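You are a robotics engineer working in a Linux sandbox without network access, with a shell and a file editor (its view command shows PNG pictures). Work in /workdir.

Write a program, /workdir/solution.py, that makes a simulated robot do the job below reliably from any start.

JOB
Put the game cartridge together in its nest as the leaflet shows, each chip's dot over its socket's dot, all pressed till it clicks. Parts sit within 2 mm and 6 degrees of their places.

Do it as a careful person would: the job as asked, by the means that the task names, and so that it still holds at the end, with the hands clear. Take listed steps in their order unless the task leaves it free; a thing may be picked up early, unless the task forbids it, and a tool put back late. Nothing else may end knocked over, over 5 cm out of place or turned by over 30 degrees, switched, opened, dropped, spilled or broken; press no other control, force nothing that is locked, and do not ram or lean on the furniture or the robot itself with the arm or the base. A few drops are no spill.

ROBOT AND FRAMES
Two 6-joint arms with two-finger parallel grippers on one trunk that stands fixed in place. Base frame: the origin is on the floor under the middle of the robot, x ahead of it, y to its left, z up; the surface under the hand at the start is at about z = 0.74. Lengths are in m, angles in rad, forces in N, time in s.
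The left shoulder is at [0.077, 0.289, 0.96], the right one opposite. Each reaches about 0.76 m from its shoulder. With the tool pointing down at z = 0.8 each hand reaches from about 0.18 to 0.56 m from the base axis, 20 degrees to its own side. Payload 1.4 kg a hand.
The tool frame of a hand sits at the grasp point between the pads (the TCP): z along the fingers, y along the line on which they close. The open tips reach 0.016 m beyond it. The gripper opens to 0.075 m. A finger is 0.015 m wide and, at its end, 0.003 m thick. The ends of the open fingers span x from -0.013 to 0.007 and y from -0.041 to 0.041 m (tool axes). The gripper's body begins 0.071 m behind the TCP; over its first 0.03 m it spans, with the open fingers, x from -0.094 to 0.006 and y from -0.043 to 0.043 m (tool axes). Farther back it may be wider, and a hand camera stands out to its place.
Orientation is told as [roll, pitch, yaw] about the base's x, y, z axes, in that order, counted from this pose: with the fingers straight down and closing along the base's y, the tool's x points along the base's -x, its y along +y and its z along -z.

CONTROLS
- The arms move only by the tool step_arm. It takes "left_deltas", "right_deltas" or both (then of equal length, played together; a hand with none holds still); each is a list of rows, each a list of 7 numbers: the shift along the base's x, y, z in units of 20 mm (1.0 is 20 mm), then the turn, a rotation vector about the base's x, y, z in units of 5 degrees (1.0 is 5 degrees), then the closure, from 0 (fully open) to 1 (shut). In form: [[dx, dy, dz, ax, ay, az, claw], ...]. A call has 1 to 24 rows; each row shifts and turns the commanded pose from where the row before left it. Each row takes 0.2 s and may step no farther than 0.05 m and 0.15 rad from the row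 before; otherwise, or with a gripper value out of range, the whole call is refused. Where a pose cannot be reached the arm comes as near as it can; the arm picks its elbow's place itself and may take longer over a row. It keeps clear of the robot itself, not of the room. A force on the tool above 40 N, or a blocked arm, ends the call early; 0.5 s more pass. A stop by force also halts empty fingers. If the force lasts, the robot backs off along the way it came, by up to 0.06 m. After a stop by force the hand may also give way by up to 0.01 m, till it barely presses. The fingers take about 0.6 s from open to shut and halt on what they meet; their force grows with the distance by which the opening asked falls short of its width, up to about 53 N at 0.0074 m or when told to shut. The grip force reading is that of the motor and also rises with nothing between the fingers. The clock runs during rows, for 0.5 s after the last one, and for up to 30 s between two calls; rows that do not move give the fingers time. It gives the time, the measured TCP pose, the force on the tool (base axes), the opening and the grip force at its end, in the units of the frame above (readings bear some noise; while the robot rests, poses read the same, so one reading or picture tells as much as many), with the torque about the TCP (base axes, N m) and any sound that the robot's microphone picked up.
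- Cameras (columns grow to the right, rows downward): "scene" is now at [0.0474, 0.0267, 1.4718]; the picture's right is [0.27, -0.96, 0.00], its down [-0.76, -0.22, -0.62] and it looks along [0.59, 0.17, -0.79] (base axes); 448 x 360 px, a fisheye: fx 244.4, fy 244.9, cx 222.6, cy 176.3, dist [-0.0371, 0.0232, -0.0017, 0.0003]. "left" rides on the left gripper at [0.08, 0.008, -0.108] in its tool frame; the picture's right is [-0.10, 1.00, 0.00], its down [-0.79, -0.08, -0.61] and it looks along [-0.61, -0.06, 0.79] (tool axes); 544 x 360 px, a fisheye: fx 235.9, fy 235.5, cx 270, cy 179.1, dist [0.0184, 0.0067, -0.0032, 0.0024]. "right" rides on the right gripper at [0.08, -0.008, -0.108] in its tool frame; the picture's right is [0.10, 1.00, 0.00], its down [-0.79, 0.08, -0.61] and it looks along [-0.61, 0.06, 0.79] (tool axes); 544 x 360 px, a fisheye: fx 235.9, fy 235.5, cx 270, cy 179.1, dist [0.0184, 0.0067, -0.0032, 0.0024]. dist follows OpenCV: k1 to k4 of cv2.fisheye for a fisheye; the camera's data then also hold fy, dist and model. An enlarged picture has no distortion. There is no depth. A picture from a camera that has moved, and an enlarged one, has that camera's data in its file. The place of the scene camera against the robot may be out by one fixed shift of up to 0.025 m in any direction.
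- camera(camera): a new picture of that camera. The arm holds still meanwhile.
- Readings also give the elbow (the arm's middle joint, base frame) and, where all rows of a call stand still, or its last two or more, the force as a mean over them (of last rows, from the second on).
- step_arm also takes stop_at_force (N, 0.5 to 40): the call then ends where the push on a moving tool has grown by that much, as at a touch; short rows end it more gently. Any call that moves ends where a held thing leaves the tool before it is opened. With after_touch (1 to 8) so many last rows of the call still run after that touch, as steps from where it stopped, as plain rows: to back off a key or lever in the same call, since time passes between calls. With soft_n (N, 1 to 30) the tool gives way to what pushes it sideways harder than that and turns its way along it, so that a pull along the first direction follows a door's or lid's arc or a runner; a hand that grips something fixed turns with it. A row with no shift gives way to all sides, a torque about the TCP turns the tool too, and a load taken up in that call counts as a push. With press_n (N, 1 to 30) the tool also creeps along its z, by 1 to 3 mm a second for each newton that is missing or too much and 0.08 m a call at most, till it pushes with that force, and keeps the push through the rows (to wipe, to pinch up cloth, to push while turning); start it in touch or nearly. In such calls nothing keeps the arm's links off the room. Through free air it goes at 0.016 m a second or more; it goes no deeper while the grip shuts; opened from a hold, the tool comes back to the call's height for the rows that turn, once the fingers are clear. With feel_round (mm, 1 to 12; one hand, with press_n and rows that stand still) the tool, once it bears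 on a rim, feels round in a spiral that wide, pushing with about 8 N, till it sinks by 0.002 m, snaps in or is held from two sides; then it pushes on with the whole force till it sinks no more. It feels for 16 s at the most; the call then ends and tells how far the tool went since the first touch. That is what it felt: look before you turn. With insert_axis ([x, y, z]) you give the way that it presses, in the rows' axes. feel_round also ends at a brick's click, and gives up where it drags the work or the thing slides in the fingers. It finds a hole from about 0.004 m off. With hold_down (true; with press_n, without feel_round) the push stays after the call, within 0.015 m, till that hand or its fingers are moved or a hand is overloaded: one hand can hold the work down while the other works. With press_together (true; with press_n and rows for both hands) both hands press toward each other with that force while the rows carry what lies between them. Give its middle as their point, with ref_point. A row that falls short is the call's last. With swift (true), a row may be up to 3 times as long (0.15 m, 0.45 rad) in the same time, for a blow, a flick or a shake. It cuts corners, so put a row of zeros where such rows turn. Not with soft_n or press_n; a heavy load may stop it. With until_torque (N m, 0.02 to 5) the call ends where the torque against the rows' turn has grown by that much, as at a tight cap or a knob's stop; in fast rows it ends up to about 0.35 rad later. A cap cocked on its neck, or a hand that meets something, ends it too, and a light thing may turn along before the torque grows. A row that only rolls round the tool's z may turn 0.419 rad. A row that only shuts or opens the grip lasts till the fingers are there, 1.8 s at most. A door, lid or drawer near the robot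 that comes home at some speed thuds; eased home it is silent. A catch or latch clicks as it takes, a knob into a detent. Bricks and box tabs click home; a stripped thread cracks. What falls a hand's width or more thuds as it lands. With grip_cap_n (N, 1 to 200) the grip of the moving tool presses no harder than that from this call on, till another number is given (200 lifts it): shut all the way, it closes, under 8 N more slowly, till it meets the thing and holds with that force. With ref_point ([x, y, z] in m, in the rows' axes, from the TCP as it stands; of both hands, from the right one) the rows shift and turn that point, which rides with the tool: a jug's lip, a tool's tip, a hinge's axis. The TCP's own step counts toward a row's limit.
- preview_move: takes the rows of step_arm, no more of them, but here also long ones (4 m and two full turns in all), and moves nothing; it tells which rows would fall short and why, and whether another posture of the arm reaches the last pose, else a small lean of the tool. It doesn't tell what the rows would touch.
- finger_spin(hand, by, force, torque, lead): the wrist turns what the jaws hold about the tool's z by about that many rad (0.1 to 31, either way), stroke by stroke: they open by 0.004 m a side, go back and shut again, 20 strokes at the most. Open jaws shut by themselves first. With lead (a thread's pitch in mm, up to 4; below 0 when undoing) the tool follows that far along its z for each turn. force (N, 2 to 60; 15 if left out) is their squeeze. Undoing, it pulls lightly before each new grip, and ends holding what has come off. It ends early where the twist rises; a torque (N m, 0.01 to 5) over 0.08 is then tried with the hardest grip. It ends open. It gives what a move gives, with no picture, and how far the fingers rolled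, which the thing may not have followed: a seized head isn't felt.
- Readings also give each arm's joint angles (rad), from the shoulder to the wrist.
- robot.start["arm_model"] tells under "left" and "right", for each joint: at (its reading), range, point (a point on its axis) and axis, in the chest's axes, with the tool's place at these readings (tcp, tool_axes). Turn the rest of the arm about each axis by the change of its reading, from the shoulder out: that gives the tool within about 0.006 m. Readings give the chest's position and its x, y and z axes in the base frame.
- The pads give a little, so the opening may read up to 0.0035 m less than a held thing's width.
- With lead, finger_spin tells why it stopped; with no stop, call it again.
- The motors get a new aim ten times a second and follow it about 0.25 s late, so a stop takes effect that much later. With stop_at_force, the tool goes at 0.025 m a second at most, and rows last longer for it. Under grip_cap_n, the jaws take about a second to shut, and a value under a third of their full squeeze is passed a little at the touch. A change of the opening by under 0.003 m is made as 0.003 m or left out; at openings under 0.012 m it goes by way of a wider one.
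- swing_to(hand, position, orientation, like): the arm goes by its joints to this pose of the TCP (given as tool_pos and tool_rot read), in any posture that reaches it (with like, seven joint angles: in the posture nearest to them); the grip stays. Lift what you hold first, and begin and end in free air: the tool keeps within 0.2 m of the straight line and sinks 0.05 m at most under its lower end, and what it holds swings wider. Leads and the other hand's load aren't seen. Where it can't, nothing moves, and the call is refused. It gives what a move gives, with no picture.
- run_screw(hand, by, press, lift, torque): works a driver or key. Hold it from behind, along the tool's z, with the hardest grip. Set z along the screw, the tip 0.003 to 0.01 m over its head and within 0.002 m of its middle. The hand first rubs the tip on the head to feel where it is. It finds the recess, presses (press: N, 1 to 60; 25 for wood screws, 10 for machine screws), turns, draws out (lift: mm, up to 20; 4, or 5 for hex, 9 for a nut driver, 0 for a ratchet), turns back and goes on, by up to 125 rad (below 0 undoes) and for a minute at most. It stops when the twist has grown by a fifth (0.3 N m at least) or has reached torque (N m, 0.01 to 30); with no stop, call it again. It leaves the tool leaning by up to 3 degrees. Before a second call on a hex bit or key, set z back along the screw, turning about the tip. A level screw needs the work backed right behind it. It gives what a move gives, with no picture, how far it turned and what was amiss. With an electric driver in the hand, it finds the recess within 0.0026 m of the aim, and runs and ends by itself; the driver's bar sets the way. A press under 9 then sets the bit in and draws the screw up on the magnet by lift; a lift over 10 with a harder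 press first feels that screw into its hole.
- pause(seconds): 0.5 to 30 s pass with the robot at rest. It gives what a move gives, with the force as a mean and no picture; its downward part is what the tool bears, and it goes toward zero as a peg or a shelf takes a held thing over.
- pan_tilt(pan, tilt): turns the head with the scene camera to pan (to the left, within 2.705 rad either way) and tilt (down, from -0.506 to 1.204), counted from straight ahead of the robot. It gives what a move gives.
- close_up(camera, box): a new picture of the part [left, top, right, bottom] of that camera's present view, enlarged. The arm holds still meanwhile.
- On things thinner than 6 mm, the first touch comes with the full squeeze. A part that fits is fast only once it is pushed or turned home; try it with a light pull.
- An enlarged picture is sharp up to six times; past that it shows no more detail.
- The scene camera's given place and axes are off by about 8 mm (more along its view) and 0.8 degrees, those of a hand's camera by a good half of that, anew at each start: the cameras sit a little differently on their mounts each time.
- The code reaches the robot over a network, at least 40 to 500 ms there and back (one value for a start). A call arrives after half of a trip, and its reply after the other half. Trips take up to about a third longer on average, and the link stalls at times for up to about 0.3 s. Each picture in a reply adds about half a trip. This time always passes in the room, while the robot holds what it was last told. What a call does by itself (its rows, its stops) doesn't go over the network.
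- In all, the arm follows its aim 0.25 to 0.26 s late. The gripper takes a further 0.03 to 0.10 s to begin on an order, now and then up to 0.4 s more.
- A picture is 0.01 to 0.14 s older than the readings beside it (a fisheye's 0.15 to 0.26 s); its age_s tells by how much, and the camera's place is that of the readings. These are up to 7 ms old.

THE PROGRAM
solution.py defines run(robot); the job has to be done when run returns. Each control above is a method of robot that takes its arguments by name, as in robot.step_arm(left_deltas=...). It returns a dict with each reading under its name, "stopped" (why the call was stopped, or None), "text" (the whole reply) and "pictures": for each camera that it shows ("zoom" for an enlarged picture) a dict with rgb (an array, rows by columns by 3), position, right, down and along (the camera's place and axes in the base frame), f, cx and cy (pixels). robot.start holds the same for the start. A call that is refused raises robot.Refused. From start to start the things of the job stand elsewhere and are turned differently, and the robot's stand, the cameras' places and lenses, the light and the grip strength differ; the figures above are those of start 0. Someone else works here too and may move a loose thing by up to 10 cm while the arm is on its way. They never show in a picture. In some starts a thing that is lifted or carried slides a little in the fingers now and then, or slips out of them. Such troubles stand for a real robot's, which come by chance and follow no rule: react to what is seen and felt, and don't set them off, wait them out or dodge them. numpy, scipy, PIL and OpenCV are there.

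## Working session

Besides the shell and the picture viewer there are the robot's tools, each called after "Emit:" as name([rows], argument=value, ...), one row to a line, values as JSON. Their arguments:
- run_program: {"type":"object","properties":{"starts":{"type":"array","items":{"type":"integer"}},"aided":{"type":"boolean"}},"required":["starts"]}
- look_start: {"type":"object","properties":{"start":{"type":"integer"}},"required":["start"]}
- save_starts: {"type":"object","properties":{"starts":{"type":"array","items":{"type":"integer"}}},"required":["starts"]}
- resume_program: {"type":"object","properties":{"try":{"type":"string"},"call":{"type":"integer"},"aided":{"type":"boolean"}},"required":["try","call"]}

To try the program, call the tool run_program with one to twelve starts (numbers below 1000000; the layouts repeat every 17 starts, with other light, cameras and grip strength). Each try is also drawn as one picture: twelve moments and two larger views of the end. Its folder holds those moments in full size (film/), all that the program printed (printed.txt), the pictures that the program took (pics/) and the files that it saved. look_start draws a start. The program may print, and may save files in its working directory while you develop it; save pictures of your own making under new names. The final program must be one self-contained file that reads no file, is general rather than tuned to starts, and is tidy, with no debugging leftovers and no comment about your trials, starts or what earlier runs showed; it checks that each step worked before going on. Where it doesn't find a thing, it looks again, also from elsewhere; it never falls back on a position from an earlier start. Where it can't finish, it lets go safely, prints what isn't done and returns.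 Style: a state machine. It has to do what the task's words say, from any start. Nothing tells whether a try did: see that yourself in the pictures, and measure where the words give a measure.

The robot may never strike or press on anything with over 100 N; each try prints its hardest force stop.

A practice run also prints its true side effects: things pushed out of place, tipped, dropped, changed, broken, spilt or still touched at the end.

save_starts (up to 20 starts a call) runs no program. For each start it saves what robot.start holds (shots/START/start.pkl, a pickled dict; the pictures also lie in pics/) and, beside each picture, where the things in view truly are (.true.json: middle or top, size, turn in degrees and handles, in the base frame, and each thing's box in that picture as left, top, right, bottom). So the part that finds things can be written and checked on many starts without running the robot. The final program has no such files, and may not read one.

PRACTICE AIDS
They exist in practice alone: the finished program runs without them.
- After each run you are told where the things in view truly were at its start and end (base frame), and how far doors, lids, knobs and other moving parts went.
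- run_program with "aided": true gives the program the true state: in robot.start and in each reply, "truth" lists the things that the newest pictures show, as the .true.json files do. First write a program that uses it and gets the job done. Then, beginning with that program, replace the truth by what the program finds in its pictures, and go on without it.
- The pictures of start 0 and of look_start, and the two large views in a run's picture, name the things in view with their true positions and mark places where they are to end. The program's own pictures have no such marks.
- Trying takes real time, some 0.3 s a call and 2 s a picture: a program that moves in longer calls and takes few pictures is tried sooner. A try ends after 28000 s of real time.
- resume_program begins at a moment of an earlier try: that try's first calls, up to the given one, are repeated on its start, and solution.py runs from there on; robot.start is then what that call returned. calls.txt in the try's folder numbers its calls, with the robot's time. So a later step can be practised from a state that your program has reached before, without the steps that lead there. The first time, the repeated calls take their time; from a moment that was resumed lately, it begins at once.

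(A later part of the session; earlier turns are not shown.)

```bash
cd /workdir && ls && wc -l src/*.py && cat src/a_*.py src/b_*.py
```

```text
an1.py
an10.py
an2.py
an3.py
an4.py
an5.py
an6.py
an7.py
an8.py
an9.py
ba.py
board.pkl
build.py
cl.py
col.py
core.py
crop.py
dev.py
dv.py
e1.py
ed.py
exph.py
fingcam.pkl
fr.py
hold.py
kin0.py
lg.py
log.txt
m_board.py
m_fing.py
m_fing2.py
m_fing3.py
m_front.py
m_misc.py
m_nest.py
m_small.py
mat.py
mat2.py
mat3.py
mat4.py
mk.sh
mock.py
mont.py
nest.pkl
nud.py
off.py
pics
replay.py
rp.py
runs
sh.py
shots
small.pkl
sol012.py
sol013.py
solution.py
src
src013
st.py
start0
t1.py
t2.py
t3.py
v
x1.py
x2.py
x3.py
   83 src/a_geometry.py
  217 src/b_shapes.py
  171 src/c_vision.py
  304 src/d_arm.py
  330 src/e_bench.py
  191 src/f_plan.py
  269 src/g_skills.py
  207 src/h_job.py
 1772 total
"""Puts the game cartridge together in its nest.

Lengths are in mm and angles in rad unless a name says otherwise. Poses are 4 x 4
matrices in the tray's frame: its origin is on the mat under the middle of the nest,
x points to the leaflet and z up. A hand's pose is that of the middle of its fingertips.
"""
import itertools

import cv2
import numpy as np

# ---------------------------------------------------------------- rigid geometry

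DEG = np.pi / 180
DOWN = np.diag([-1.0, 1.0, -1.0])


def rotation(vector):
    return cv2.Rodrigues(np.array(vector, float))[0]


def rotation_vector(matrix):
    axis = np.array([matrix[2, 1] - matrix[1, 2], matrix[0, 2] - matrix[2, 0],
                     matrix[1, 0] - matrix[0, 1]]) / 2
    sine, cosine = np.linalg.norm(axis), (np.trace(matrix) - 1) / 2
    if cosine < -0.99:
        return cv2.Rodrigues(np.ascontiguousarray(matrix))[0].ravel()
    return axis if sine < 1e-9 else axis * np.arctan2(sine, cosine) / sine


def pose(point=(0, 0, 0), axes=np.eye(3)):
    result = np.eye(4)
    result[:3, :3], result[:3, 3] = axes, point
    return result


def level(x, y, z, yaw_deg=0.0):
    return pose((x, y, z), rotation((0, 0, yaw_deg * DEG)))


def hand_pose(point, yaw_deg, pitch_deg):
    """Fingers down; a positive pitch leans their tips away from the hand's camera."""
    return level(*point, yaw_deg) @ pose(axes=rotation((0, -pitch_deg * DEG, 0)) @ DOWN)


def inverse(frame):
    return pose(-frame[:3, :3].T @ frame[:3, 3], frame[:3, :3].T)


def carry(frame, points):
    return np.asarray(points) @ frame[:3, :3].T + frame[:3, 3]


def raised(frame, height):
    return pose((0, 0, height)) @ frame


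def twist(step, centre):
    """The motion that shifts by step[:3] and turns by step[3:] about the centre."""
    axes = rotation(step[3:])
    return pose(centre - axes @ centre + step[:3], axes)


def gap(goal, frame):
    """The shift and turn that take a frame to its goal."""
    return np.r_[goal[:3, 3] - frame[:3, 3], rotation_vector(goal[:3, :3] @ frame[:3, :3].T)]


def yaw_of(frame):
    return np.arctan2(-frame[0, 1], frame[1, 1]) / DEG


def tilt_of(frame):
    return np.arccos(np.clip(frame[2, 2], -1, 1)) / DEG


def spread(shift, turn_deg, axes=np.eye(3)):
    """The covariance of a pose, from its standard deviations along the given axes."""
    both = np.kron(np.eye(2), axes)
    deviations = np.r_[np.ones(3) * shift, np.ones(3) * turn_deg * DEG]
    return both @ np.diag(deviations ** 2) @ both.T


# ---------------------------------------------------------------- what the things look like

class Shape:
    """Points on a thing's visible edges, and boxes that fill its body.

    An edge's shade is 1 where its left side (the inside of an outline) is the brighter
    one, -1 where it is the darker one and 0 where the light decides.
    """

    def __init__(self, spacing=1.5):
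        self.spacing = spacing
        self.points, self.tangents = np.zeros((0, 3)), np.zeros((0, 3))
        self.shades, self.boxes = np.zeros(0), np.zeros((0, 2, 3))

    def add(self, points, tangents, shade):
        self.points = np.vstack([self.points, points])
        self.tangents = np.vstack([self.tangents, np.broadcast_to(tangents, points.shape)])
        self.shades = np.r_[self.shades, np.broadcast_to(shade, len(points))]

    def line(self, start, end, shade=0, margin=0.7):
        span = np.subtract(end, start, dtype=float)
        length = np.linalg.norm(span)
        count = max(1, round((length - 2 * margin) / self.spacing))
        along = margin + (length - 2 * margin) * (np.arange(count) + 0.5) / count
        self.add(start + np.outer(along, span / length), span / length, shade)

    def path(self, corners, z, shade=0, margin=0.7):
        for start, end in zip(corners, corners[1:]):
            self.line((*start, z), (*end, z), shade, margin)

    def rectangle(self, x, y, width, length, z, shade=0, margin=0.7):
        signs = (1, -1), (1, 1), (-1, 1), (-1, -1), (1, -1)
        self.path([(x + a * width / 2, y + b * length / 2) for a, b in signs], z, shade, margin)

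    def circle(self, x, y, radius, z, shade=0, least=14):
        count = max(least, round(2 * np.pi * radius / self.spacing))
        angle = np.arange(count) * 2 * np.pi / count
        cos, sin, zero = np.cos(angle), np.sin(angle), np.zeros(count)
        self.add(np.c_[x + radius * cos, y + radius * sin, z + zero], np.c_[-sin, cos, zero], shade)

    def box(self, x, y, width, length, bottom, top):
        corners = [(x - width / 2, y - length / 2, bottom), (x + width / 2, y + length / 2, top)]
        self.boxes = np.concatenate([self.boxes, [corners]])

    def include(self, other, frame=np.eye(4), chosen=slice(None)):
        self.add(carry(frame, other.points[chosen]), other.tangents[chosen] @ frame[:3, :3].T,
                 other.shades[chosen])
        return self


PEGS = (18, 34), (0, -40)


def back_shape():
    shape = Shape(2.0)
    shape.path([(-29, 50), (-29, -50), (29, -50), (29, 50)], 13.8)
    shape.path([(-26.5, 50), (-26.5, -47.5), (26.5, -47.5), (26.5, 50)], 13.8, -1)
    shape.line((26, 50, 8.1), (-26, 50, 8.1), -1)
    shape.box(0, -48.75, 58, 2.5, 5.75, 13.8)
    for side in -1, 1:
        shape.box(side * 27.75, 0, 2.5, 100, 5.75, 13.8)
    for y, left, right in (34, -26, 13), (-3, -26, 26), (-40, -26, -5), (-40, 5, 26):
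        shape.line((left, y - 1.57, 11.5), (right, y - 1.57, 11.5), 1)
        shape.line((right, y + 1.57, 11.5), (left, y + 1.57, 11.5), 1)
    for x, y in PEGS:
        shape.circle(x, y, 4.56, 11.5, 1)
        shape.box(x, y, 3.5, 3.5, 11.5, 16.5)
    return shape


def nest_shape():
    shape = Shape(2.0)
    shape.rectangle(0, 0, 85.7, 127.65, 5.75, 1, 5)
    shape.box(0, 0, 85, 127, 0, 5.75)
    top = [(31.5, 52.5), (31.5, 37.9), (36.07, 37.9), (36.07, 57.1), (16.9, 57.1), (16.9, 52.5), (31.5, 52.5)]
    for a, b in itertools.product((-1, 1), repeat=2):
        shape.path([(a * x, b * y) for x, y in top], 18.05, margin=0.5)
        shape.path([(a * 29.06, b * 37.9), (a * 29.06, b * 50.2), (a * 16.9, b * 50.2)], 15.8)
        shape.box(a * 33.78, b * 47.5, 4.57, 19.2, 5.75, 18.05)
        shape.box(a * 26.48, b * 54.8, 19.17, 4.6, 5.75, 18.05)
    return shape


PADS = (50, -125, 10.2), (-20, -125, 10.2), (-90, -125, 10.2)
BOARD_FOAM, CELL_POST, SHIELD_BLOCK = (35, 140, 12), (15, -190, 9), (-55, -190, 8)
MAT_HEIGHT, TABLE = 748.0, -8.0
MAT_LOW, MAT_HIGH = np.array([-185, -240]), np.array([115, 240])
LEAFLET_FOOT, LEAFLET_LEAN = 120, 0.5


def tray_shape():
    """All that is fixed on the tray: the nest, the parts' holders and the job ticket."""
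    shape = nest_shape()
    for x, y, top in PADS:
        shape.rectangle(x, y, 29.86, 51.93, 10, 0, 2)
        shape.rectangle(x, y, 29.86, 51.93, 0.2, -1, 2)
        shape.box(x, y, 29.7, 51.8, 0, top)
    for (x, y, top), size in (BOARD_FOAM, (30, 70)), (CELL_POST, (9, 9)), (SHIELD_BLOCK, (12, 26)):
        shape.box(x, y, *size, 0, top)
    shape.box(110, 190, 12, 80, 0, 46)
    return shape


def mat_shape(eye):
    """The mat's free edges. From outside, the tray's dark side shows beyond them."""
    shape = Shape(4.0)
    (near, right), (far, left) = MAT_LOW + 0.8, MAT_HIGH - 0.8
    for start, end, outside in (((far, left), (near, left), eye[1] > left), ((near, left), (near, right), eye[0] < near),
                                ((near, right), (far, right), eye[1] < right)):
        shape.path([start, end], 0, int(outside), 10)
    return shape


def board_shape():
    shape = Shape(2.0)
    shape.rectangle(0, 0, 50.6, 89.7, 1.6, 0, 2.5)
    shape.box(0, 0, 50.6, 89.7, 0, 1.6)
    shape.line((-23.5, 38.57, 1.6), (23.5, 38.57, 1.6), 1)
    for x, y in PEGS:
        shape.circle(x, y, 3.81, 1.6)
        shape.circle(x, y, 2.76, 1.6, -1)
    for x, y, width, length in (13.5, 8, 20.09, 42.68), (-13.5, 13, 20.09, 32.54), (-13, -11.5, 22.36, 12.45):
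        shape.rectangle(x, y, width, length, 6.07, 0, 2)
        shape.box(x, y, width, length, 1.6, 6.07)
    for side in -1, 1:
        shape.rectangle(13.5 + side * 7.62, 8, 1.64, 39.78, 6.07, -1, 0.6)
        shape.rectangle(-13.5 + side * 7.62, 13, 1.64, 29.6, 6.07, -1, 0.6)
        shape.rectangle(-13, -11.5 + side * 3.81, 19.46, 1.64, 6.07, -1, 0.6)
    for x, y in (13.5, 26.73), (-13.5, 26.65), (-21.56, -11.5):
        shape.circle(x, y, 1.88, 6.14, 1)
    shape.circle(13, -28, 11.62, 2.77)
    shape.rectangle(13, -28, 3.19, 12.18, 2.82, 1, 0.5)
    for a, b in itertools.product((-1, 1), repeat=2):
        shape.box(13 + a * 9, -28 + b * 9, 3.6, 3.6, 1.6, 6.1)
    shape.rectangle(-14, -30.5, 15.08, 17.07, 3.76, 0, 1.2)
    shape.box(-14, -30.5, 15.08, 17.07, 1.6, 3.76)
    shape.rectangle(-14, -30.5, 9.09, 9.09, 5.05, -1)
    shape.box(-14, -30.5, 9.09, 9.09, 1.6, 5.05)
    return shape


CHIP_HEIGHT = 7.3


def chip_shape(width, length, pins, pin_reach, dot, label_length=None):
    """A chip standing on its pins, with its dot toward +y."""
    shape = Shape(1.2)
    shape.rectangle(0, 0, width, length, CHIP_HEIGHT)
    shape.box(0, 0, width, length, 3.5, CHIP_HEIGHT)
    shape.circle(0, dot, 1.88, CHIP_HEIGHT, 1, least=48)
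    if label_length:
        shape.rectangle(0, -2.5, 11.13, label_length, CHIP_HEIGHT, 1)
    shoulder = CHIP_HEIGHT - 1.8
    for side, y in itertools.product((-1, 1), (np.arange(pins) - (pins - 1) / 2) * 2.54):
        shape.add(np.array([[side * pin_reach, y, shoulder]]), (0, side, 0), 1)
        for end in -1, 1:
            shape.add(np.array([[side * (pin_reach - 0.4), y + end * 0.775, shoulder]]), (-end, 0, 0), 1)
    return shape


def cell_shape():
    shape = Shape(0.8)
    shape.circle(0, 0, 9.7, 3.1)
    shape.box(0, 0, 18, 8, 0, 3.1)
    shape.box(0, 0, 8, 18, 0, 3.1)
    shape.box(0, 0, 13.6, 13.6, 0, 3.1)
    return shape


def shield_shape():
    shape = Shape(0.8)
    shape.rectangle(0, 0, 18.1, 20.05, 5.1, 0, 1.2)
    shape.box(0, 0, 18.1, 20.05, 0, 5.1)
    return shape


def front_shape():
    shape = Shape(2.0)
    shape.rectangle(0, 0, 58, 100, 12, 0, 2)
    shape.box(0, 0, 58, 100, 0, 12)
    shape.rectangle(0, 7.9, 46.08, 66.2, 12)
    shape.circle(14.55, -13.35, 4.05, 12, 1)
    shape.path([(0, -25.2), (-5.5, -13.3), (9.3, 1.25), (-7.3, 17.2), (3.8, 27.8), (-9.1, 41)], 12, 1)
    return shape


FINGER_FRONT = 6.4
PAD_HALF_WIDTH, PAD_REACH = 7.2, 2.0


def finger_section(height):
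    """A finger's back edge, inner face and outer face at this height above its tip."""
    return -6.44 - 0.842 * height, 0.03 * height - 0.16, max(2.8 + 0.173 * height, 0.412 * height - 3.62)


def finger_corners(side, opening, heights):
    corners = []
    for height in heights:
        back, inner, outer = finger_section(height)
        corners += [(x, side * (opening / 2 + y), -height)
                    for x, y in ((FINGER_FRONT, inner), (FINGER_FRONT, outer), (back, inner), (back, inner + 2.8))]
    return np.array(corners)


def fingers_shape(opening):
    """The outline of both fingers as their own camera sees it."""
    shape = Shape(0.7)
    for side in -1, 1:
        for low, high in (2, 26), (31, 50):
            shape.line(*finger_corners(side, opening, (low, high))[[1, 5]], side, 0)
        shape.line(*finger_corners(side, opening, (2, 35))[[2, 6]], -side, 0)
        inner, end = side * (opening / 2 - 0.16), side * (opening / 2 + 1.9)
        shape.line((4.4, inner, -0.1), (-2.1, inner, -0.1), -side, 0)
        shape.add(np.array([(6.2, end + y, -0.1) for y in np.linspace(-0.3, 0.3, 6)]), (0, 1, 0), 1)
    return shape
```

```bash
cd /workdir && cat src/c_*.py
```

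```text
# ---------------------------------------------------------------- fitting shapes to pictures

def camera_pose(picture):
    left, _, right = np.linalg.svd(np.c_[picture["right"], picture["down"], picture["along"]])
    return pose(1000 * np.array(picture["position"]), left @ right)


def slopes(image, blur):
    smooth = cv2.GaussianBlur(image.astype(np.float32), (0, 0), blur)
    return cv2.Sobel(smooth, -1, 1, 0) / 8, cv2.Sobel(smooth, -1, 0, 1) / 8


def sample(image, pixels, method=cv2.INTER_LINEAR):
    return cv2.remap(image, pixels.astype(np.float32), None, method, borderMode=cv2.BORDER_REPLICATE)


class Fit:
    """The motion that lays a shape on a picture, and how well it then agrees with it."""

    def __init__(self, motion, information, matched, seen):
        self.motion, self.information, self.matched, self.seen = motion, information, matched, seen
        self.quality = matched / max(seen, 20)


class View:
    """An enlarged picture, with the pose of its camera."""

    DIRECTIONS = 16

    def __init__(self, picture, camera):
        self.rgb, self.camera = picture["rgb"], camera
        self.focal, self.middle = picture["f"], np.array([picture["cx"], picture["cy"]])
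        self.registered = False
        self.covered = np.zeros(self.rgb.shape[:2], np.uint8)
        self.slopes = {blur: slopes(self.rgb, blur) for blur in (1.0, 1.6)}

    def project(self, points):
        local = (points - self.camera[:3, 3]) @ self.camera[:3, :3]
        return local[..., :2] / np.maximum(local[..., 2:], 1) * self.focal + self.middle

    def cover(self, corners, margin=3):
        """Leaves out the part of the picture that a convex body hides."""
        hull = cv2.convexHull(np.round(self.project(corners)).astype(np.int32))
        cv2.fillConvexPoly(self.covered, hull, 1)
        cv2.polylines(self.covered, [hull], True, 1, 2 * margin)

    def clear(self, pixels):
        size = np.array(self.rgb.shape[1::-1])
        held = np.clip(pixels, 0, size - 1).astype(int)
        inside = ((pixels > 4) & (pixels < size - 5)).all(-1)
        return inside & (self.covered[held[..., 1], held[..., 0]] == 0)

    def unhidden(self, shape, frame, solids):
        """The edges of a shape that none of the solids, (shape, pose) pairs, hides."""
        points = carry(frame, shape.points)
        seen = np.ones(len(points), bool)
        for solid, place in solids:
            starts = carry(inverse(place), points)[:, None]
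            rays = carry(inverse(place), self.camera[:3, 3]) - starts + 1e-9
            low, high = (solid.boxes[:, 0] + 0.1 - starts) / rays, (solid.boxes[:, 1] - 0.1 - starts) / rays
            enter, leave = np.minimum(low, high).max(2), np.maximum(low, high).min(2)
            seen &= ~(leave > np.maximum(enter, 0) + 1e-3).any(1)
        return Shape().include(shape, frame, seen)

    def find_edges(self, points, tangents, shades, reach):
        """For each point, the picture's edge nearest to it, sought across its direction."""
        pixels = self.project(points)
        along = self.project(points + 0.1 * tangents) - pixels
        normals = np.c_[along[:, 1], -along[:, 0]] / (np.linalg.norm(along, axis=1)[:, None] + 1e-9)
        offsets = np.arange(-reach - 1, reach + 1.01, 0.5)
        grid = pixels[:, None] + offsets[:, None] * normals[:, None]
        dx, dy = (sample(s, grid, cv2.INTER_CUBIC) for s in self.slopes[1.0 if reach < 6 else 1.6])
        nx, ny = normals[:, None, :1], normals[:, None, 1:]
        across, askew = dx * nx + dy * ny, dx * ny - dy * nx
        strength = np.sqrt((across ** 2).mean(2))
        before, here, after = strength[:, :-2], strength[:, 1:-1], strength[:, 2:]
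        fitting = (across.sum(2) * shades[:, None] >= 0) & (strength > 1.5 * np.sqrt((askew ** 2).mean(2)))
        peaks = (here >= before) & (here > after) & (here > 1.2) & fitting[:, 1:-1]
        merit = peaks * np.sqrt(here) * np.exp(-0.5 * (offsets[1:-1] / (0.6 * reach)) ** 2)
        best = np.arange(len(points)), merit.argmax(1)
        bend = before[best] - 2 * here[best] + after[best] - 1e-9
        offset = offsets[1:-1][best[1]] + np.clip(0.25 * (before[best] - after[best]) / bend, -0.5, 0.5)
        found = pixels + offset[:, None] * normals
        seen = self.clear(pixels)
        weights = here[best] / (here[best] + 4) * (merit[best] > 0) * seen * self.clear(found)
        return found, normals, weights, seen

    def fit(self, edges, centre, doubt, guess=np.eye(4), reaches=(7, 5, 4, 3, 2, 2)):
        """Moves the edges about the centre, within the doubt (a covariance), onto the picture's."""
        if len(edges.points) < 10:
            return Fit(guess, np.zeros((6, 6)), 0, 0)
        prior, motion, axes = np.linalg.inv(doubt), guess, self.camera[:3, :3]
        for reach in reaches:
            found, normals, weights, seen = self.find_edges(
                carry(motion, edges.points), edges.tangents @ motion[:3, :3].T, edges.shades, reach)
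            for _ in range(3):
                points, pivot = carry(motion, edges.points), carry(motion, centre)
                local = (points - self.camera[:3, 3]) @ axes
                depth = np.maximum(local[:, 2:], 1)
                errors = ((self.project(points) - found) * normals).sum(1)
                push = np.c_[normals, -(normals * local[:, :2] / depth).sum(1)] * self.focal / depth @ axes.T
                jacobian = np.c_[push, np.cross(points - pivot, push)]
                trust = weights / (1 + (errors / (0.3 * reach)) ** 2)
                information = jacobian.T @ (jacobian * trust[:, None])
                moved = np.r_[pivot - centre, rotation_vector(motion[:3, :3])]
                step = np.linalg.solve(information + prior, -jacobian.T @ (trust * errors) - prior @ moved)
                motion = twist(step, pivot) @ motion
        return Fit(motion, information, int(((np.abs(errors) < 1) & (weights > 0)).sum()), int(seen.sum()))

    def edge_maps(self, corner, cells, cell):
        """Seen from above on the corner's level: the strength of edges, by direction and shade."""
        rows, columns = np.mgrid[0:cells[0], 0:cells[1]]
        pixels = self.project(corner + cell * np.dstack([rows, columns, 0 * rows]))
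        footprint = cell * self.focal / np.linalg.norm(corner - self.camera[:3, 3])
        dy, dx = slopes(sample(cv2.GaussianBlur(self.rgb, (0, 0), 0.35 * footprint), pixels), 0.8)
        total = (dx ** 2 + dy ** 2).mean(2) + 1
        clear, widen, maps = self.clear(pixels), np.ones((3, 3), np.uint8), {}
        half = self.DIRECTIONS // 2
        for k in range(half):
            across = dx * np.float32(np.cos(k * np.pi / half)) + dy * np.float32(np.sin(k * np.pi / half))
            power = (across ** 2).mean(2)
            strength = np.sqrt(power) / (np.sqrt(power) + 4) * (power / total) ** 3
            rising = across.sum(2) > 0
            for keys, keep in ((((k, 0), (k + half, 0)), 1), (((k, 1), (k + half, -1)), rising),
                               (((k, -1), (k + half, 1)), ~rising)):
                layer = (strength * keep).astype(np.float32)
                layer = 0.5 * (layer + cv2.dilate(layer, widen))
                layer = (layer - 0.7 * cv2.blur(layer, (11, 11))) * clear
                maps.update(dict.fromkeys(keys, layer))
        return maps

    def search(self, edges, guesses, reach, cell, count=3):
        """The best few of the guesses (motions of the edges), each also shifted level by up to reach."""
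        if len(edges.points) < 10:
            return []
        chosen = np.linspace(0, len(edges.points) - 1, min(len(edges.points), 160)).astype(int)
        eye, plane = self.camera[:3, 3], np.median(edges.points[:, 2])

        def flatten(points):
            return (eye + (points - eye) * (plane - eye[2]) / (points[..., 2:] - eye[2]))[..., :2]

        points = np.array([carry(guess, edges.points[chosen]) for guess in guesses])
        tangents = np.array([edges.tangents[chosen] @ guess[:3, :3].T for guess in guesses])
        flat = flatten(points)
        along = flatten(points + 0.1 * tangents) - flat
        bins = np.round(np.arctan2(along[..., 0], -along[..., 1]) * self.DIRECTIONS / (2 * np.pi))
        bins = bins.astype(int) % self.DIRECTIONS
        steps = np.ceil(np.ones(2) * reach / cell).astype(int)
        origin = flat.min((0, 1))
        starts = np.round((flat - origin) / cell).astype(int)
        size = 2 * steps + 1
        maps = self.edge_maps(np.r_[origin - steps * cell, plane], starts.max((0, 1)) + size, cell)
        ranked = []
        for guess, corners, directions, places in zip(guesses, starts, bins, points):
            score = np.zeros(size, np.float32)
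            for (i, j), direction, shade in zip(corners, directions, edges.shades[chosen]):
                score += maps[direction, shade][i:i + size[0], j:j + size[1]]
            for _ in range(2):
                peak = np.array(np.unravel_index(score.argmax(), size))
                shift = np.r_[(peak - steps) * cell, 0]
                ranked.append((score.max(), pose(shift) @ guess, places + shift))
                cv2.circle(score, (int(peak[1]), int(peak[0])), 4, -1e3, -1)
        best = []
        for _, motion, places in sorted(ranked, key=lambda entry: -entry[0]):
            if all(np.linalg.norm(places - other, axis=1).mean() > 3 * cell for _, other in best):
                best.append((motion, places))
                if len(best) == count:
                    break
        return [motion for motion, _ in best]
```

```bash
cd /workdir && cat src/d_*.py
```

```text
# ---------------------------------------------------------------- the arms

JOINTS = [0, 1, 3, 4, 5, 6]
WRIST = np.arange(6) >= 3
TCP_TO_TIPS = pose((0, 0, 16))
FULL_OPENING = 75.0
ROW_SHIFT, ROW_TURN, ROWS_PER_CALL = 45.0, 0.14, 24


class Chain:
    """An arm's kinematics in the robot's base frame, for many postures at once."""

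    def __init__(self, start, side):
        model, chest = start["arm_model"][side], np.array(start["chest position"])
        self.zero = np.array(model["at"])[JOINTS]
        self.pivots = 1000 * (np.array(model["point"])[JOINTS] + chest)
        axes = np.array(model["axis"])[JOINTS]
        self.axes = axes / np.linalg.norm(axes, axis=1)[:, None]
        left, _, right = np.linalg.svd(np.array(model["tool_axes"]).T)
        self.tips = pose(1000 * (np.array(model["tcp"]) + chest), left @ right) @ TCP_TO_TIPS
        self.low, self.high = np.array(model["range"])[JOINTS].T + [[0.03], [-0.03]]
        self.low[2] = 0.36  # keeps the elbow bent
        self.high[0] = 1.12  # keeps the elbow off the trunk

    def forward(self, angles):
        """The fingertips' poses and their Jacobians."""
        angles = np.asarray(angles)
        frame = np.broadcast_to(np.eye(4), angles.shape[:-1] + (4, 4))
        axes, pivots = [], []
        for k, (axis, pivot) in enumerate(zip(self.axes, self.pivots)):
            axes.append(frame[..., :3, :3] @ axis)
            pivots.append(frame[..., :3, :3] @ pivot + frame[..., :3, 3])
            spin = np.zeros((4, 4))
            spin[:3, :3], spin[:3, 3] = np.cross(np.eye(3), axis), np.cross(pivot, axis)
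            angle = (angles[..., k] - self.zero[k])[..., None, None]
            frame = frame @ (np.eye(4) + np.sin(angle) * spin + (1 - np.cos(angle)) * spin @ spin)
        frame = frame @ self.tips
        axes, pivots = np.stack(axes, -2), np.stack(pivots, -2)
        columns = np.concatenate([np.cross(axes, frame[..., None, :3, 3] - pivots), axes], -1)
        return frame, np.swapaxes(columns, -1, -2)

    def first_guess(self, goals):
        def bearing(vectors):
            return np.arctan2(vectors[..., 1], vectors[..., 0])

        def wrapped(angle):
            return (angle + np.pi) % (2 * np.pi) - np.pi

        upright = np.array([0, 0.7, 1.4, 0.9, np.pi / 2, 0])
        frame, jacobian = self.forward(upright)
        swing = wrapped(bearing(goals[:, :3, 3] - self.pivots[0]) - bearing(frame[:3, 3] - self.pivots[0]))
        roll = wrapped(bearing(goals[:, :3, 1]) - bearing(frame[:3, 1]) - swing)
        angles = np.tile(upright, (len(goals), 1))
        angles[:, 0], angles[:, 5] = swing * jacobian[5, 0], roll * jacobian[5, 5]
        return angles

    def solve(self, goals, offsets, angles=None):
        """Joint readings for the goals, given the joints' offsets, and whether each is reached."""
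        angles = self.first_guess(goals) if angles is None else angles
        scale = np.array([1, 1, 1, 200, 200, 200])
        for _ in range(25):
            frames, jacobians = self.forward(angles + offsets)
            turn = np.cross(frames[:, :3, :3], goals[:, :3, :3], axis=1).sum(2) / 2
            errors = np.c_[goals[:, :3, 3] - frames[:, :3, 3], turn] * scale
            if np.abs(errors).max() < 0.01:
                break
            transposed = np.swapaxes(jacobians, 1, 2) * scale
            normal = transposed @ np.swapaxes(transposed, 1, 2) + 20 * np.eye(6)
            steps = np.linalg.solve(normal, transposed @ errors[..., None])[..., 0]
            steps /= np.maximum(1, np.abs(steps).max(1, keepdims=True) / 0.4)
            angles = np.clip(angles + steps, self.low, self.high)
        return angles, np.abs(errors).max(1) < 0.5


def by_sense(table, way):
    return np.where(way > 0, table[1], table[0])


class Arm:
    """One arm: where its fingertips truly are, and how to move its soft, sticky joints.

    A Kalman filter holds the errors of the six joint readings and of the base's place
    on the tray (x, y, z, yaw); every picture of known things corrects them.
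    """

    # Per joint; where there are two rows, the first is for turning backward.
    USUAL_LAG = np.array([[-7, -26, -11, -14, -11, -11], [7, 17, 9, 7, 11, 10]]) / 1000
    BREAKAWAY = np.array([[0, -15, 0, 0, 0, 0], [0, 5, 0, 0, 0, 0]]) / 1000
    LEAST_STEP = np.array([[4, 25, 7, 7, 4.5, 6], [4, 13, 7, 7, 4.5, 6]]) / 1000
    STEP_SCATTER = np.array([[1.5, 7, 3.5, 3, 2, 2], [1.5, 3.5, 3.5, 3, 2, 2]]) / 1000
    LAG_SCATTER = np.array([3, 6, 6, 5, 3, 3]) / 1000
    STIFFNESS = np.array([80, 80, 80, 40, 10, 10]) * 1000

    def __init__(self, robot, side):
        self.robot, self.side, self.chain = robot, side, Chain(robot.start, side)
        self.read(robot.start)
        self.aim, self.aim_doubt = self.angles, spread(3, 0.7)
        self.closure = 0.0
        self.lag = self.USUAL_LAG.copy()
        self.base = pose((0, 0, -MAT_HEIGHT))
        self.errors = np.zeros(10)
        self.doubt = np.diag(np.r_[0.015, 0.02, 0.02, 0.04, 0.04, 0.04, 20, 20, 8, 0.02] ** 2)
        self.seen_at = self.angles
        self.camera = None
        self.emptied = False
        self.snaps = self.pops = 0

    def read(self, reading):
        """The tool's pose is read more finely than the joints, so it refines their angles."""
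        roll, pitch, yaw = np.diag(reading[self.side + "_tool_rot"])
        tool = pose(1000 * np.array(reading[self.side + "_tool_pos"]),
                    rotation(yaw) @ rotation(pitch) @ rotation(roll) @ DOWN)
        coarse = np.array(reading[self.side + "_joint angles"])[JOINTS]
        frame, jacobian = self.chain.forward(coarse)
        self.reading = reading
        self.angles = coarse + np.linalg.lstsq(jacobian, gap(tool @ TCP_TO_TIPS, frame), rcond=1e-4)[0]

    @property
    def opening(self):
        return 1000 * self.reading[self.side + "_gripper_width"]

    def footing(self):
        return pose(self.errors[6:9], rotation((0, 0, self.errors[9]))) @ self.base

    def tips_and_jacobian(self):
        frame, jacobian = self.chain.forward(self.angles + self.errors[:6])
        footing = self.footing()
        return footing @ frame, np.kron(np.eye(2), footing[:3, :3]) @ jacobian

    @property
    def tips(self):
        return self.tips_and_jacobian()[0]

    def solve(self, goals, angles=None):
        return self.chain.solve(inverse(self.footing()) @ np.array(goals), self.errors[:6], angles)

    # The filter

    def sensitivity(self):
        tips, jacobian = self.tips_and_jacobian()
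        swing = np.r_[np.cross((0, 0, 1), tips[:3, 3] - self.errors[6:9]), 0, 0, 1]
        return np.c_[jacobian, np.eye(6)[:, :3], swing]

    def expect(self):
        """The covariance of the fingertips' pose, grown by the way since the last picture."""
        way = np.abs(self.angles - self.seen_at)
        self.seen_at = self.angles
        self.doubt[:6, :6] += np.diag(0.0017 ** 2 + (0.008 * way) ** 2 + (0.005 * np.linalg.norm(way)) ** 2)
        sensitivity = self.sensitivity()
        return sensitivity @ self.doubt @ sensitivity.T

    def correct(self, tips, information):
        sensitivity = self.sensitivity()
        shared = self.doubt @ sensitivity.T
        expected = sensitivity @ shared
        for _ in range(3):
            self.errors += shared @ np.linalg.solve(expected, gap(tips, self.tips))
        self.doubt -= shared @ np.linalg.solve(np.eye(6) + information @ expected, information) @ shared.T
        self.doubt = (self.doubt + self.doubt.T) / 2

    # Motion

    def send(self, rows, **options):
        self.read(self.robot.step_arm(**{self.side + "_deltas": np.array(rows).tolist()}, **options))
        heard = " ".join(line for line in self.reading["text"].splitlines() if line.startswith("heard"))
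        self.snaps += heard.count("snap") + heard.count("click")
        self.pops += heard.count("pop")
        self.emptied |= "left the tool" in (self.reading["stopped"] or "")

    def play(self, aims, rest=1, **options):
        """Leads the joints' aims through the given postures, a row or more for each."""
        rows = []
        for aim in list(aims) + [aims[-1]] * rest:
            for count in itertools.count(1):
                frames = self.chain.forward(np.linspace(self.aim, aim, count + 1))[0] @ inverse(TCP_TO_TIPS)
                steps = np.array([gap(after, before) for before, after in zip(frames, frames[1:])])
                if (np.linalg.norm(steps.reshape(-1, 2, 3), axis=2) < (ROW_SHIFT, ROW_TURN)).all():
                    break
            rows += [np.r_[step[:3] / 20, step[3:] / (5 * DEG), self.closure] for step in steps]
            self.aim = aim
        for first in range(0, len(rows), ROWS_PER_CALL):
            self.send(rows[first:first + ROWS_PER_CALL], **options)
            if self.reading["stopped"] or "out of reach" in self.reading["text"]:
                self.aim, self.aim_doubt, self.lag = self.angles, spread(8, 1.5), self.USUAL_LAG.copy()
                return False
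        return True

    def follow(self, postures, free=True):
        """Takes the joints through the postures, leading each by what friction holds it back.

        A longer way begins with a row that only takes up this slack, so that all joints start together.
        """
        origin = self.angles
        way = np.diff(np.vstack([origin, postures]), axis=0)
        turning = np.abs(way) > 1e-4
        aims = postures + np.where(turning, by_sense(self.lag, way), self.lag.mean(0))
        if len(aims) > 1:
            aims[0] += by_sense(self.BREAKAWAY, way[0]) * (way.sum(0) * np.sign(way[0]) > 0.012)
            aims = np.vstack([aims[0] - way[0], aims])
        done = self.play(aims)
        if done and free:
            self.learn_lag(self.angles - origin, way[-1] * turning[-1], way.sum(0))
        return done

    def learn_aim(self, turned, last_way):
        """The motors' true aim is not told. The joints that turned show it by how far they trail."""
        frame, jacobian = self.chain.forward(self.angles)
        effect = np.linalg.pinv(jacobian)
        effect[:, 3:] = effect[:, 3:] @ frame[:3, :3]
        shared = self.aim_doubt @ effect[turned].T
        gain = shared @ np.linalg.inv(effect[turned] @ shared + np.diag(self.LAG_SCATTER[turned] ** 2))
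        surprise = self.aim - self.angles - by_sense(self.lag, last_way)
        self.aim = self.aim - effect @ gain @ surprise[turned]
        self.aim_doubt += spread(0.05, 0.01) - gain @ shared.T

    def learn_lag(self, moved, last_way, whole_way):
        self.learn_aim((np.abs(moved) > 0.006) & (moved * last_way > 0), last_way)
        for joint in np.flatnonzero(last_way):
            sense = int(last_way[joint] > 0)
            if abs(moved[joint]) > 0.003:
                surprise = np.clip((self.aim - self.angles)[joint] - self.lag[sense, joint], -0.015, 0.015)
                self.lag[:, joint] += 0.1 * surprise
                self.lag[sense, joint] += 0.2 * surprise
            elif abs(whole_way[joint]) > 0.99 * self.LEAST_STEP[sense, joint]:
                self.lag[:, joint] += 0.1 * self.USUAL_LAG[sense, joint]
                self.lag[sense, joint] += 0.2 * self.USUAL_LAG[sense, joint]
        self.lag = np.clip(self.lag, self.USUAL_LAG - 0.018, self.USUAL_LAG + 0.018)

    def way_to(self, goal, end, speed):
        """Postures up to the end: along a straight line, or, for a swing, at its height."""
        start, origin = self.angles, self.tips
        way = gap(goal, origin)
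        count = int(np.ceil(max(1, np.linalg.norm(way[:3]) / (0.2 * speed), 1.25 * np.abs(end - start).max() / ROW_TURN)))
        shares = np.r_[np.arange(1, count), count - 0.25, count][:, None] / count
        postures, line = start + shares * (end - start), origin[:3, 3] + shares * way[:3]
        frames = self.footing() @ self.chain.forward(postures + self.errors[:6])[0]
        frames[:, :3, 3] = line
        straight, reached = self.solve(frames, postures)
        if reached.all() and np.linalg.norm(way[3:]) < 0.3:
            return straight
        lifting = np.array([0, 1, 0, -1, 0, 0])
        for _ in range(3):
            frames, jacobians = self.chain.forward(postures + self.errors[:6])
            short = line[:, 2] - (self.footing() @ frames)[:, 2, 3]
            postures = postures + np.outer(short / (jacobians[:, 2] @ lifting), lifting)
        return np.clip(postures, self.chain.low, self.chain.high)

    def move(self, goal, speed=150, free=True):
        """Tells whether the hand got to the goal. If it is stopped, it goes back the way it came."""
        (end,), (reached,) = self.solve([goal])
        if not reached:
            return False
        postures = np.vstack([self.angles, self.way_to(goal, end, speed)])
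        if self.follow(postures[1:], free):
            return True
        if not self.emptied:
            self.follow(postures[np.abs(postures - self.angles).sum(1).argmin()::-1])
        return False

    def nudge(self, wanted, tolerance):
        """One small step by the wanted shift and turn, with the joints that can do it best.

        A sticky joint makes no step below its least one; the wrist's joints overshoot and come back.
        """
        weighted, target = tolerance @ self.tips_and_jacobian()[1], tolerance @ wanted
        best_cost, best = np.inf, None
        for chosen in list(itertools.product((False, True), repeat=6))[1:]:
            moving, step = np.array(chosen), np.zeros(6)
            step[moving] = np.linalg.lstsq(weighted[:, moving], target, rcond=None)[0]
            step = np.sign(step) * np.maximum(np.abs(step), by_sense(self.LEAST_STEP, step)) * ~WRIST
            step[moving & WRIST] = np.linalg.lstsq(weighted[:, moving & WRIST], target - weighted @ step, rcond=None)[0]
            scatter = weighted * by_sense(self.STEP_SCATTER, step) * moving
            cost = ((weighted @ step - target) ** 2).sum() + (scatter ** 2).sum()
            if cost < best_cost:
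                best_cost, best = cost, step
        goal = np.clip(self.angles + best, self.chain.low, self.chain.high)
        least = by_sense(self.LEAST_STEP, best)
        overshoot = (best + 1.5 * np.sign(best) * least) * (np.abs(best) < least)
        if overshoot.any() and not self.follow((self.angles + overshoot)[None]):
            return False
        return self.follow(np.where(best, goal, self.angles)[None])

    def slant(self):
        """How the fingertips shift and turn for each mm that the shoulder alone lifts them."""
        column = self.tips_and_jacobian()[1][:, 1]
        return column / column[2]

    def sink(self, depth):
        """Down by the shoulder alone, which lets no other joint's friction spoil the way."""
        step = np.eye(6)[1] * -depth / self.tips_and_jacobian()[1][2, 1]
        first = self.angles + np.where(step > 0, self.lag[1], self.lag.mean(0))
        return self.play([first + share * step for share in (0.4, 0.6, 0.8, 1)])

    def push(self, force):
        """Bears straight down, by the joints' stiffness, with about this force (N)."""
        jacobian = self.tips_and_jacobian()[1]
        self.doubt[:6, :6] += np.eye(6) * (0.0001 * force) ** 2
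        return self.play([self.angles + self.lag.mean(0) - force * jacobian[2] / self.STIFFNESS], 2)

    def set_opening(self, opening, **options):
        self.closure = float(np.clip(1 - opening / FULL_OPENING, 0, 1))
        self.play([self.aim], **options)
```

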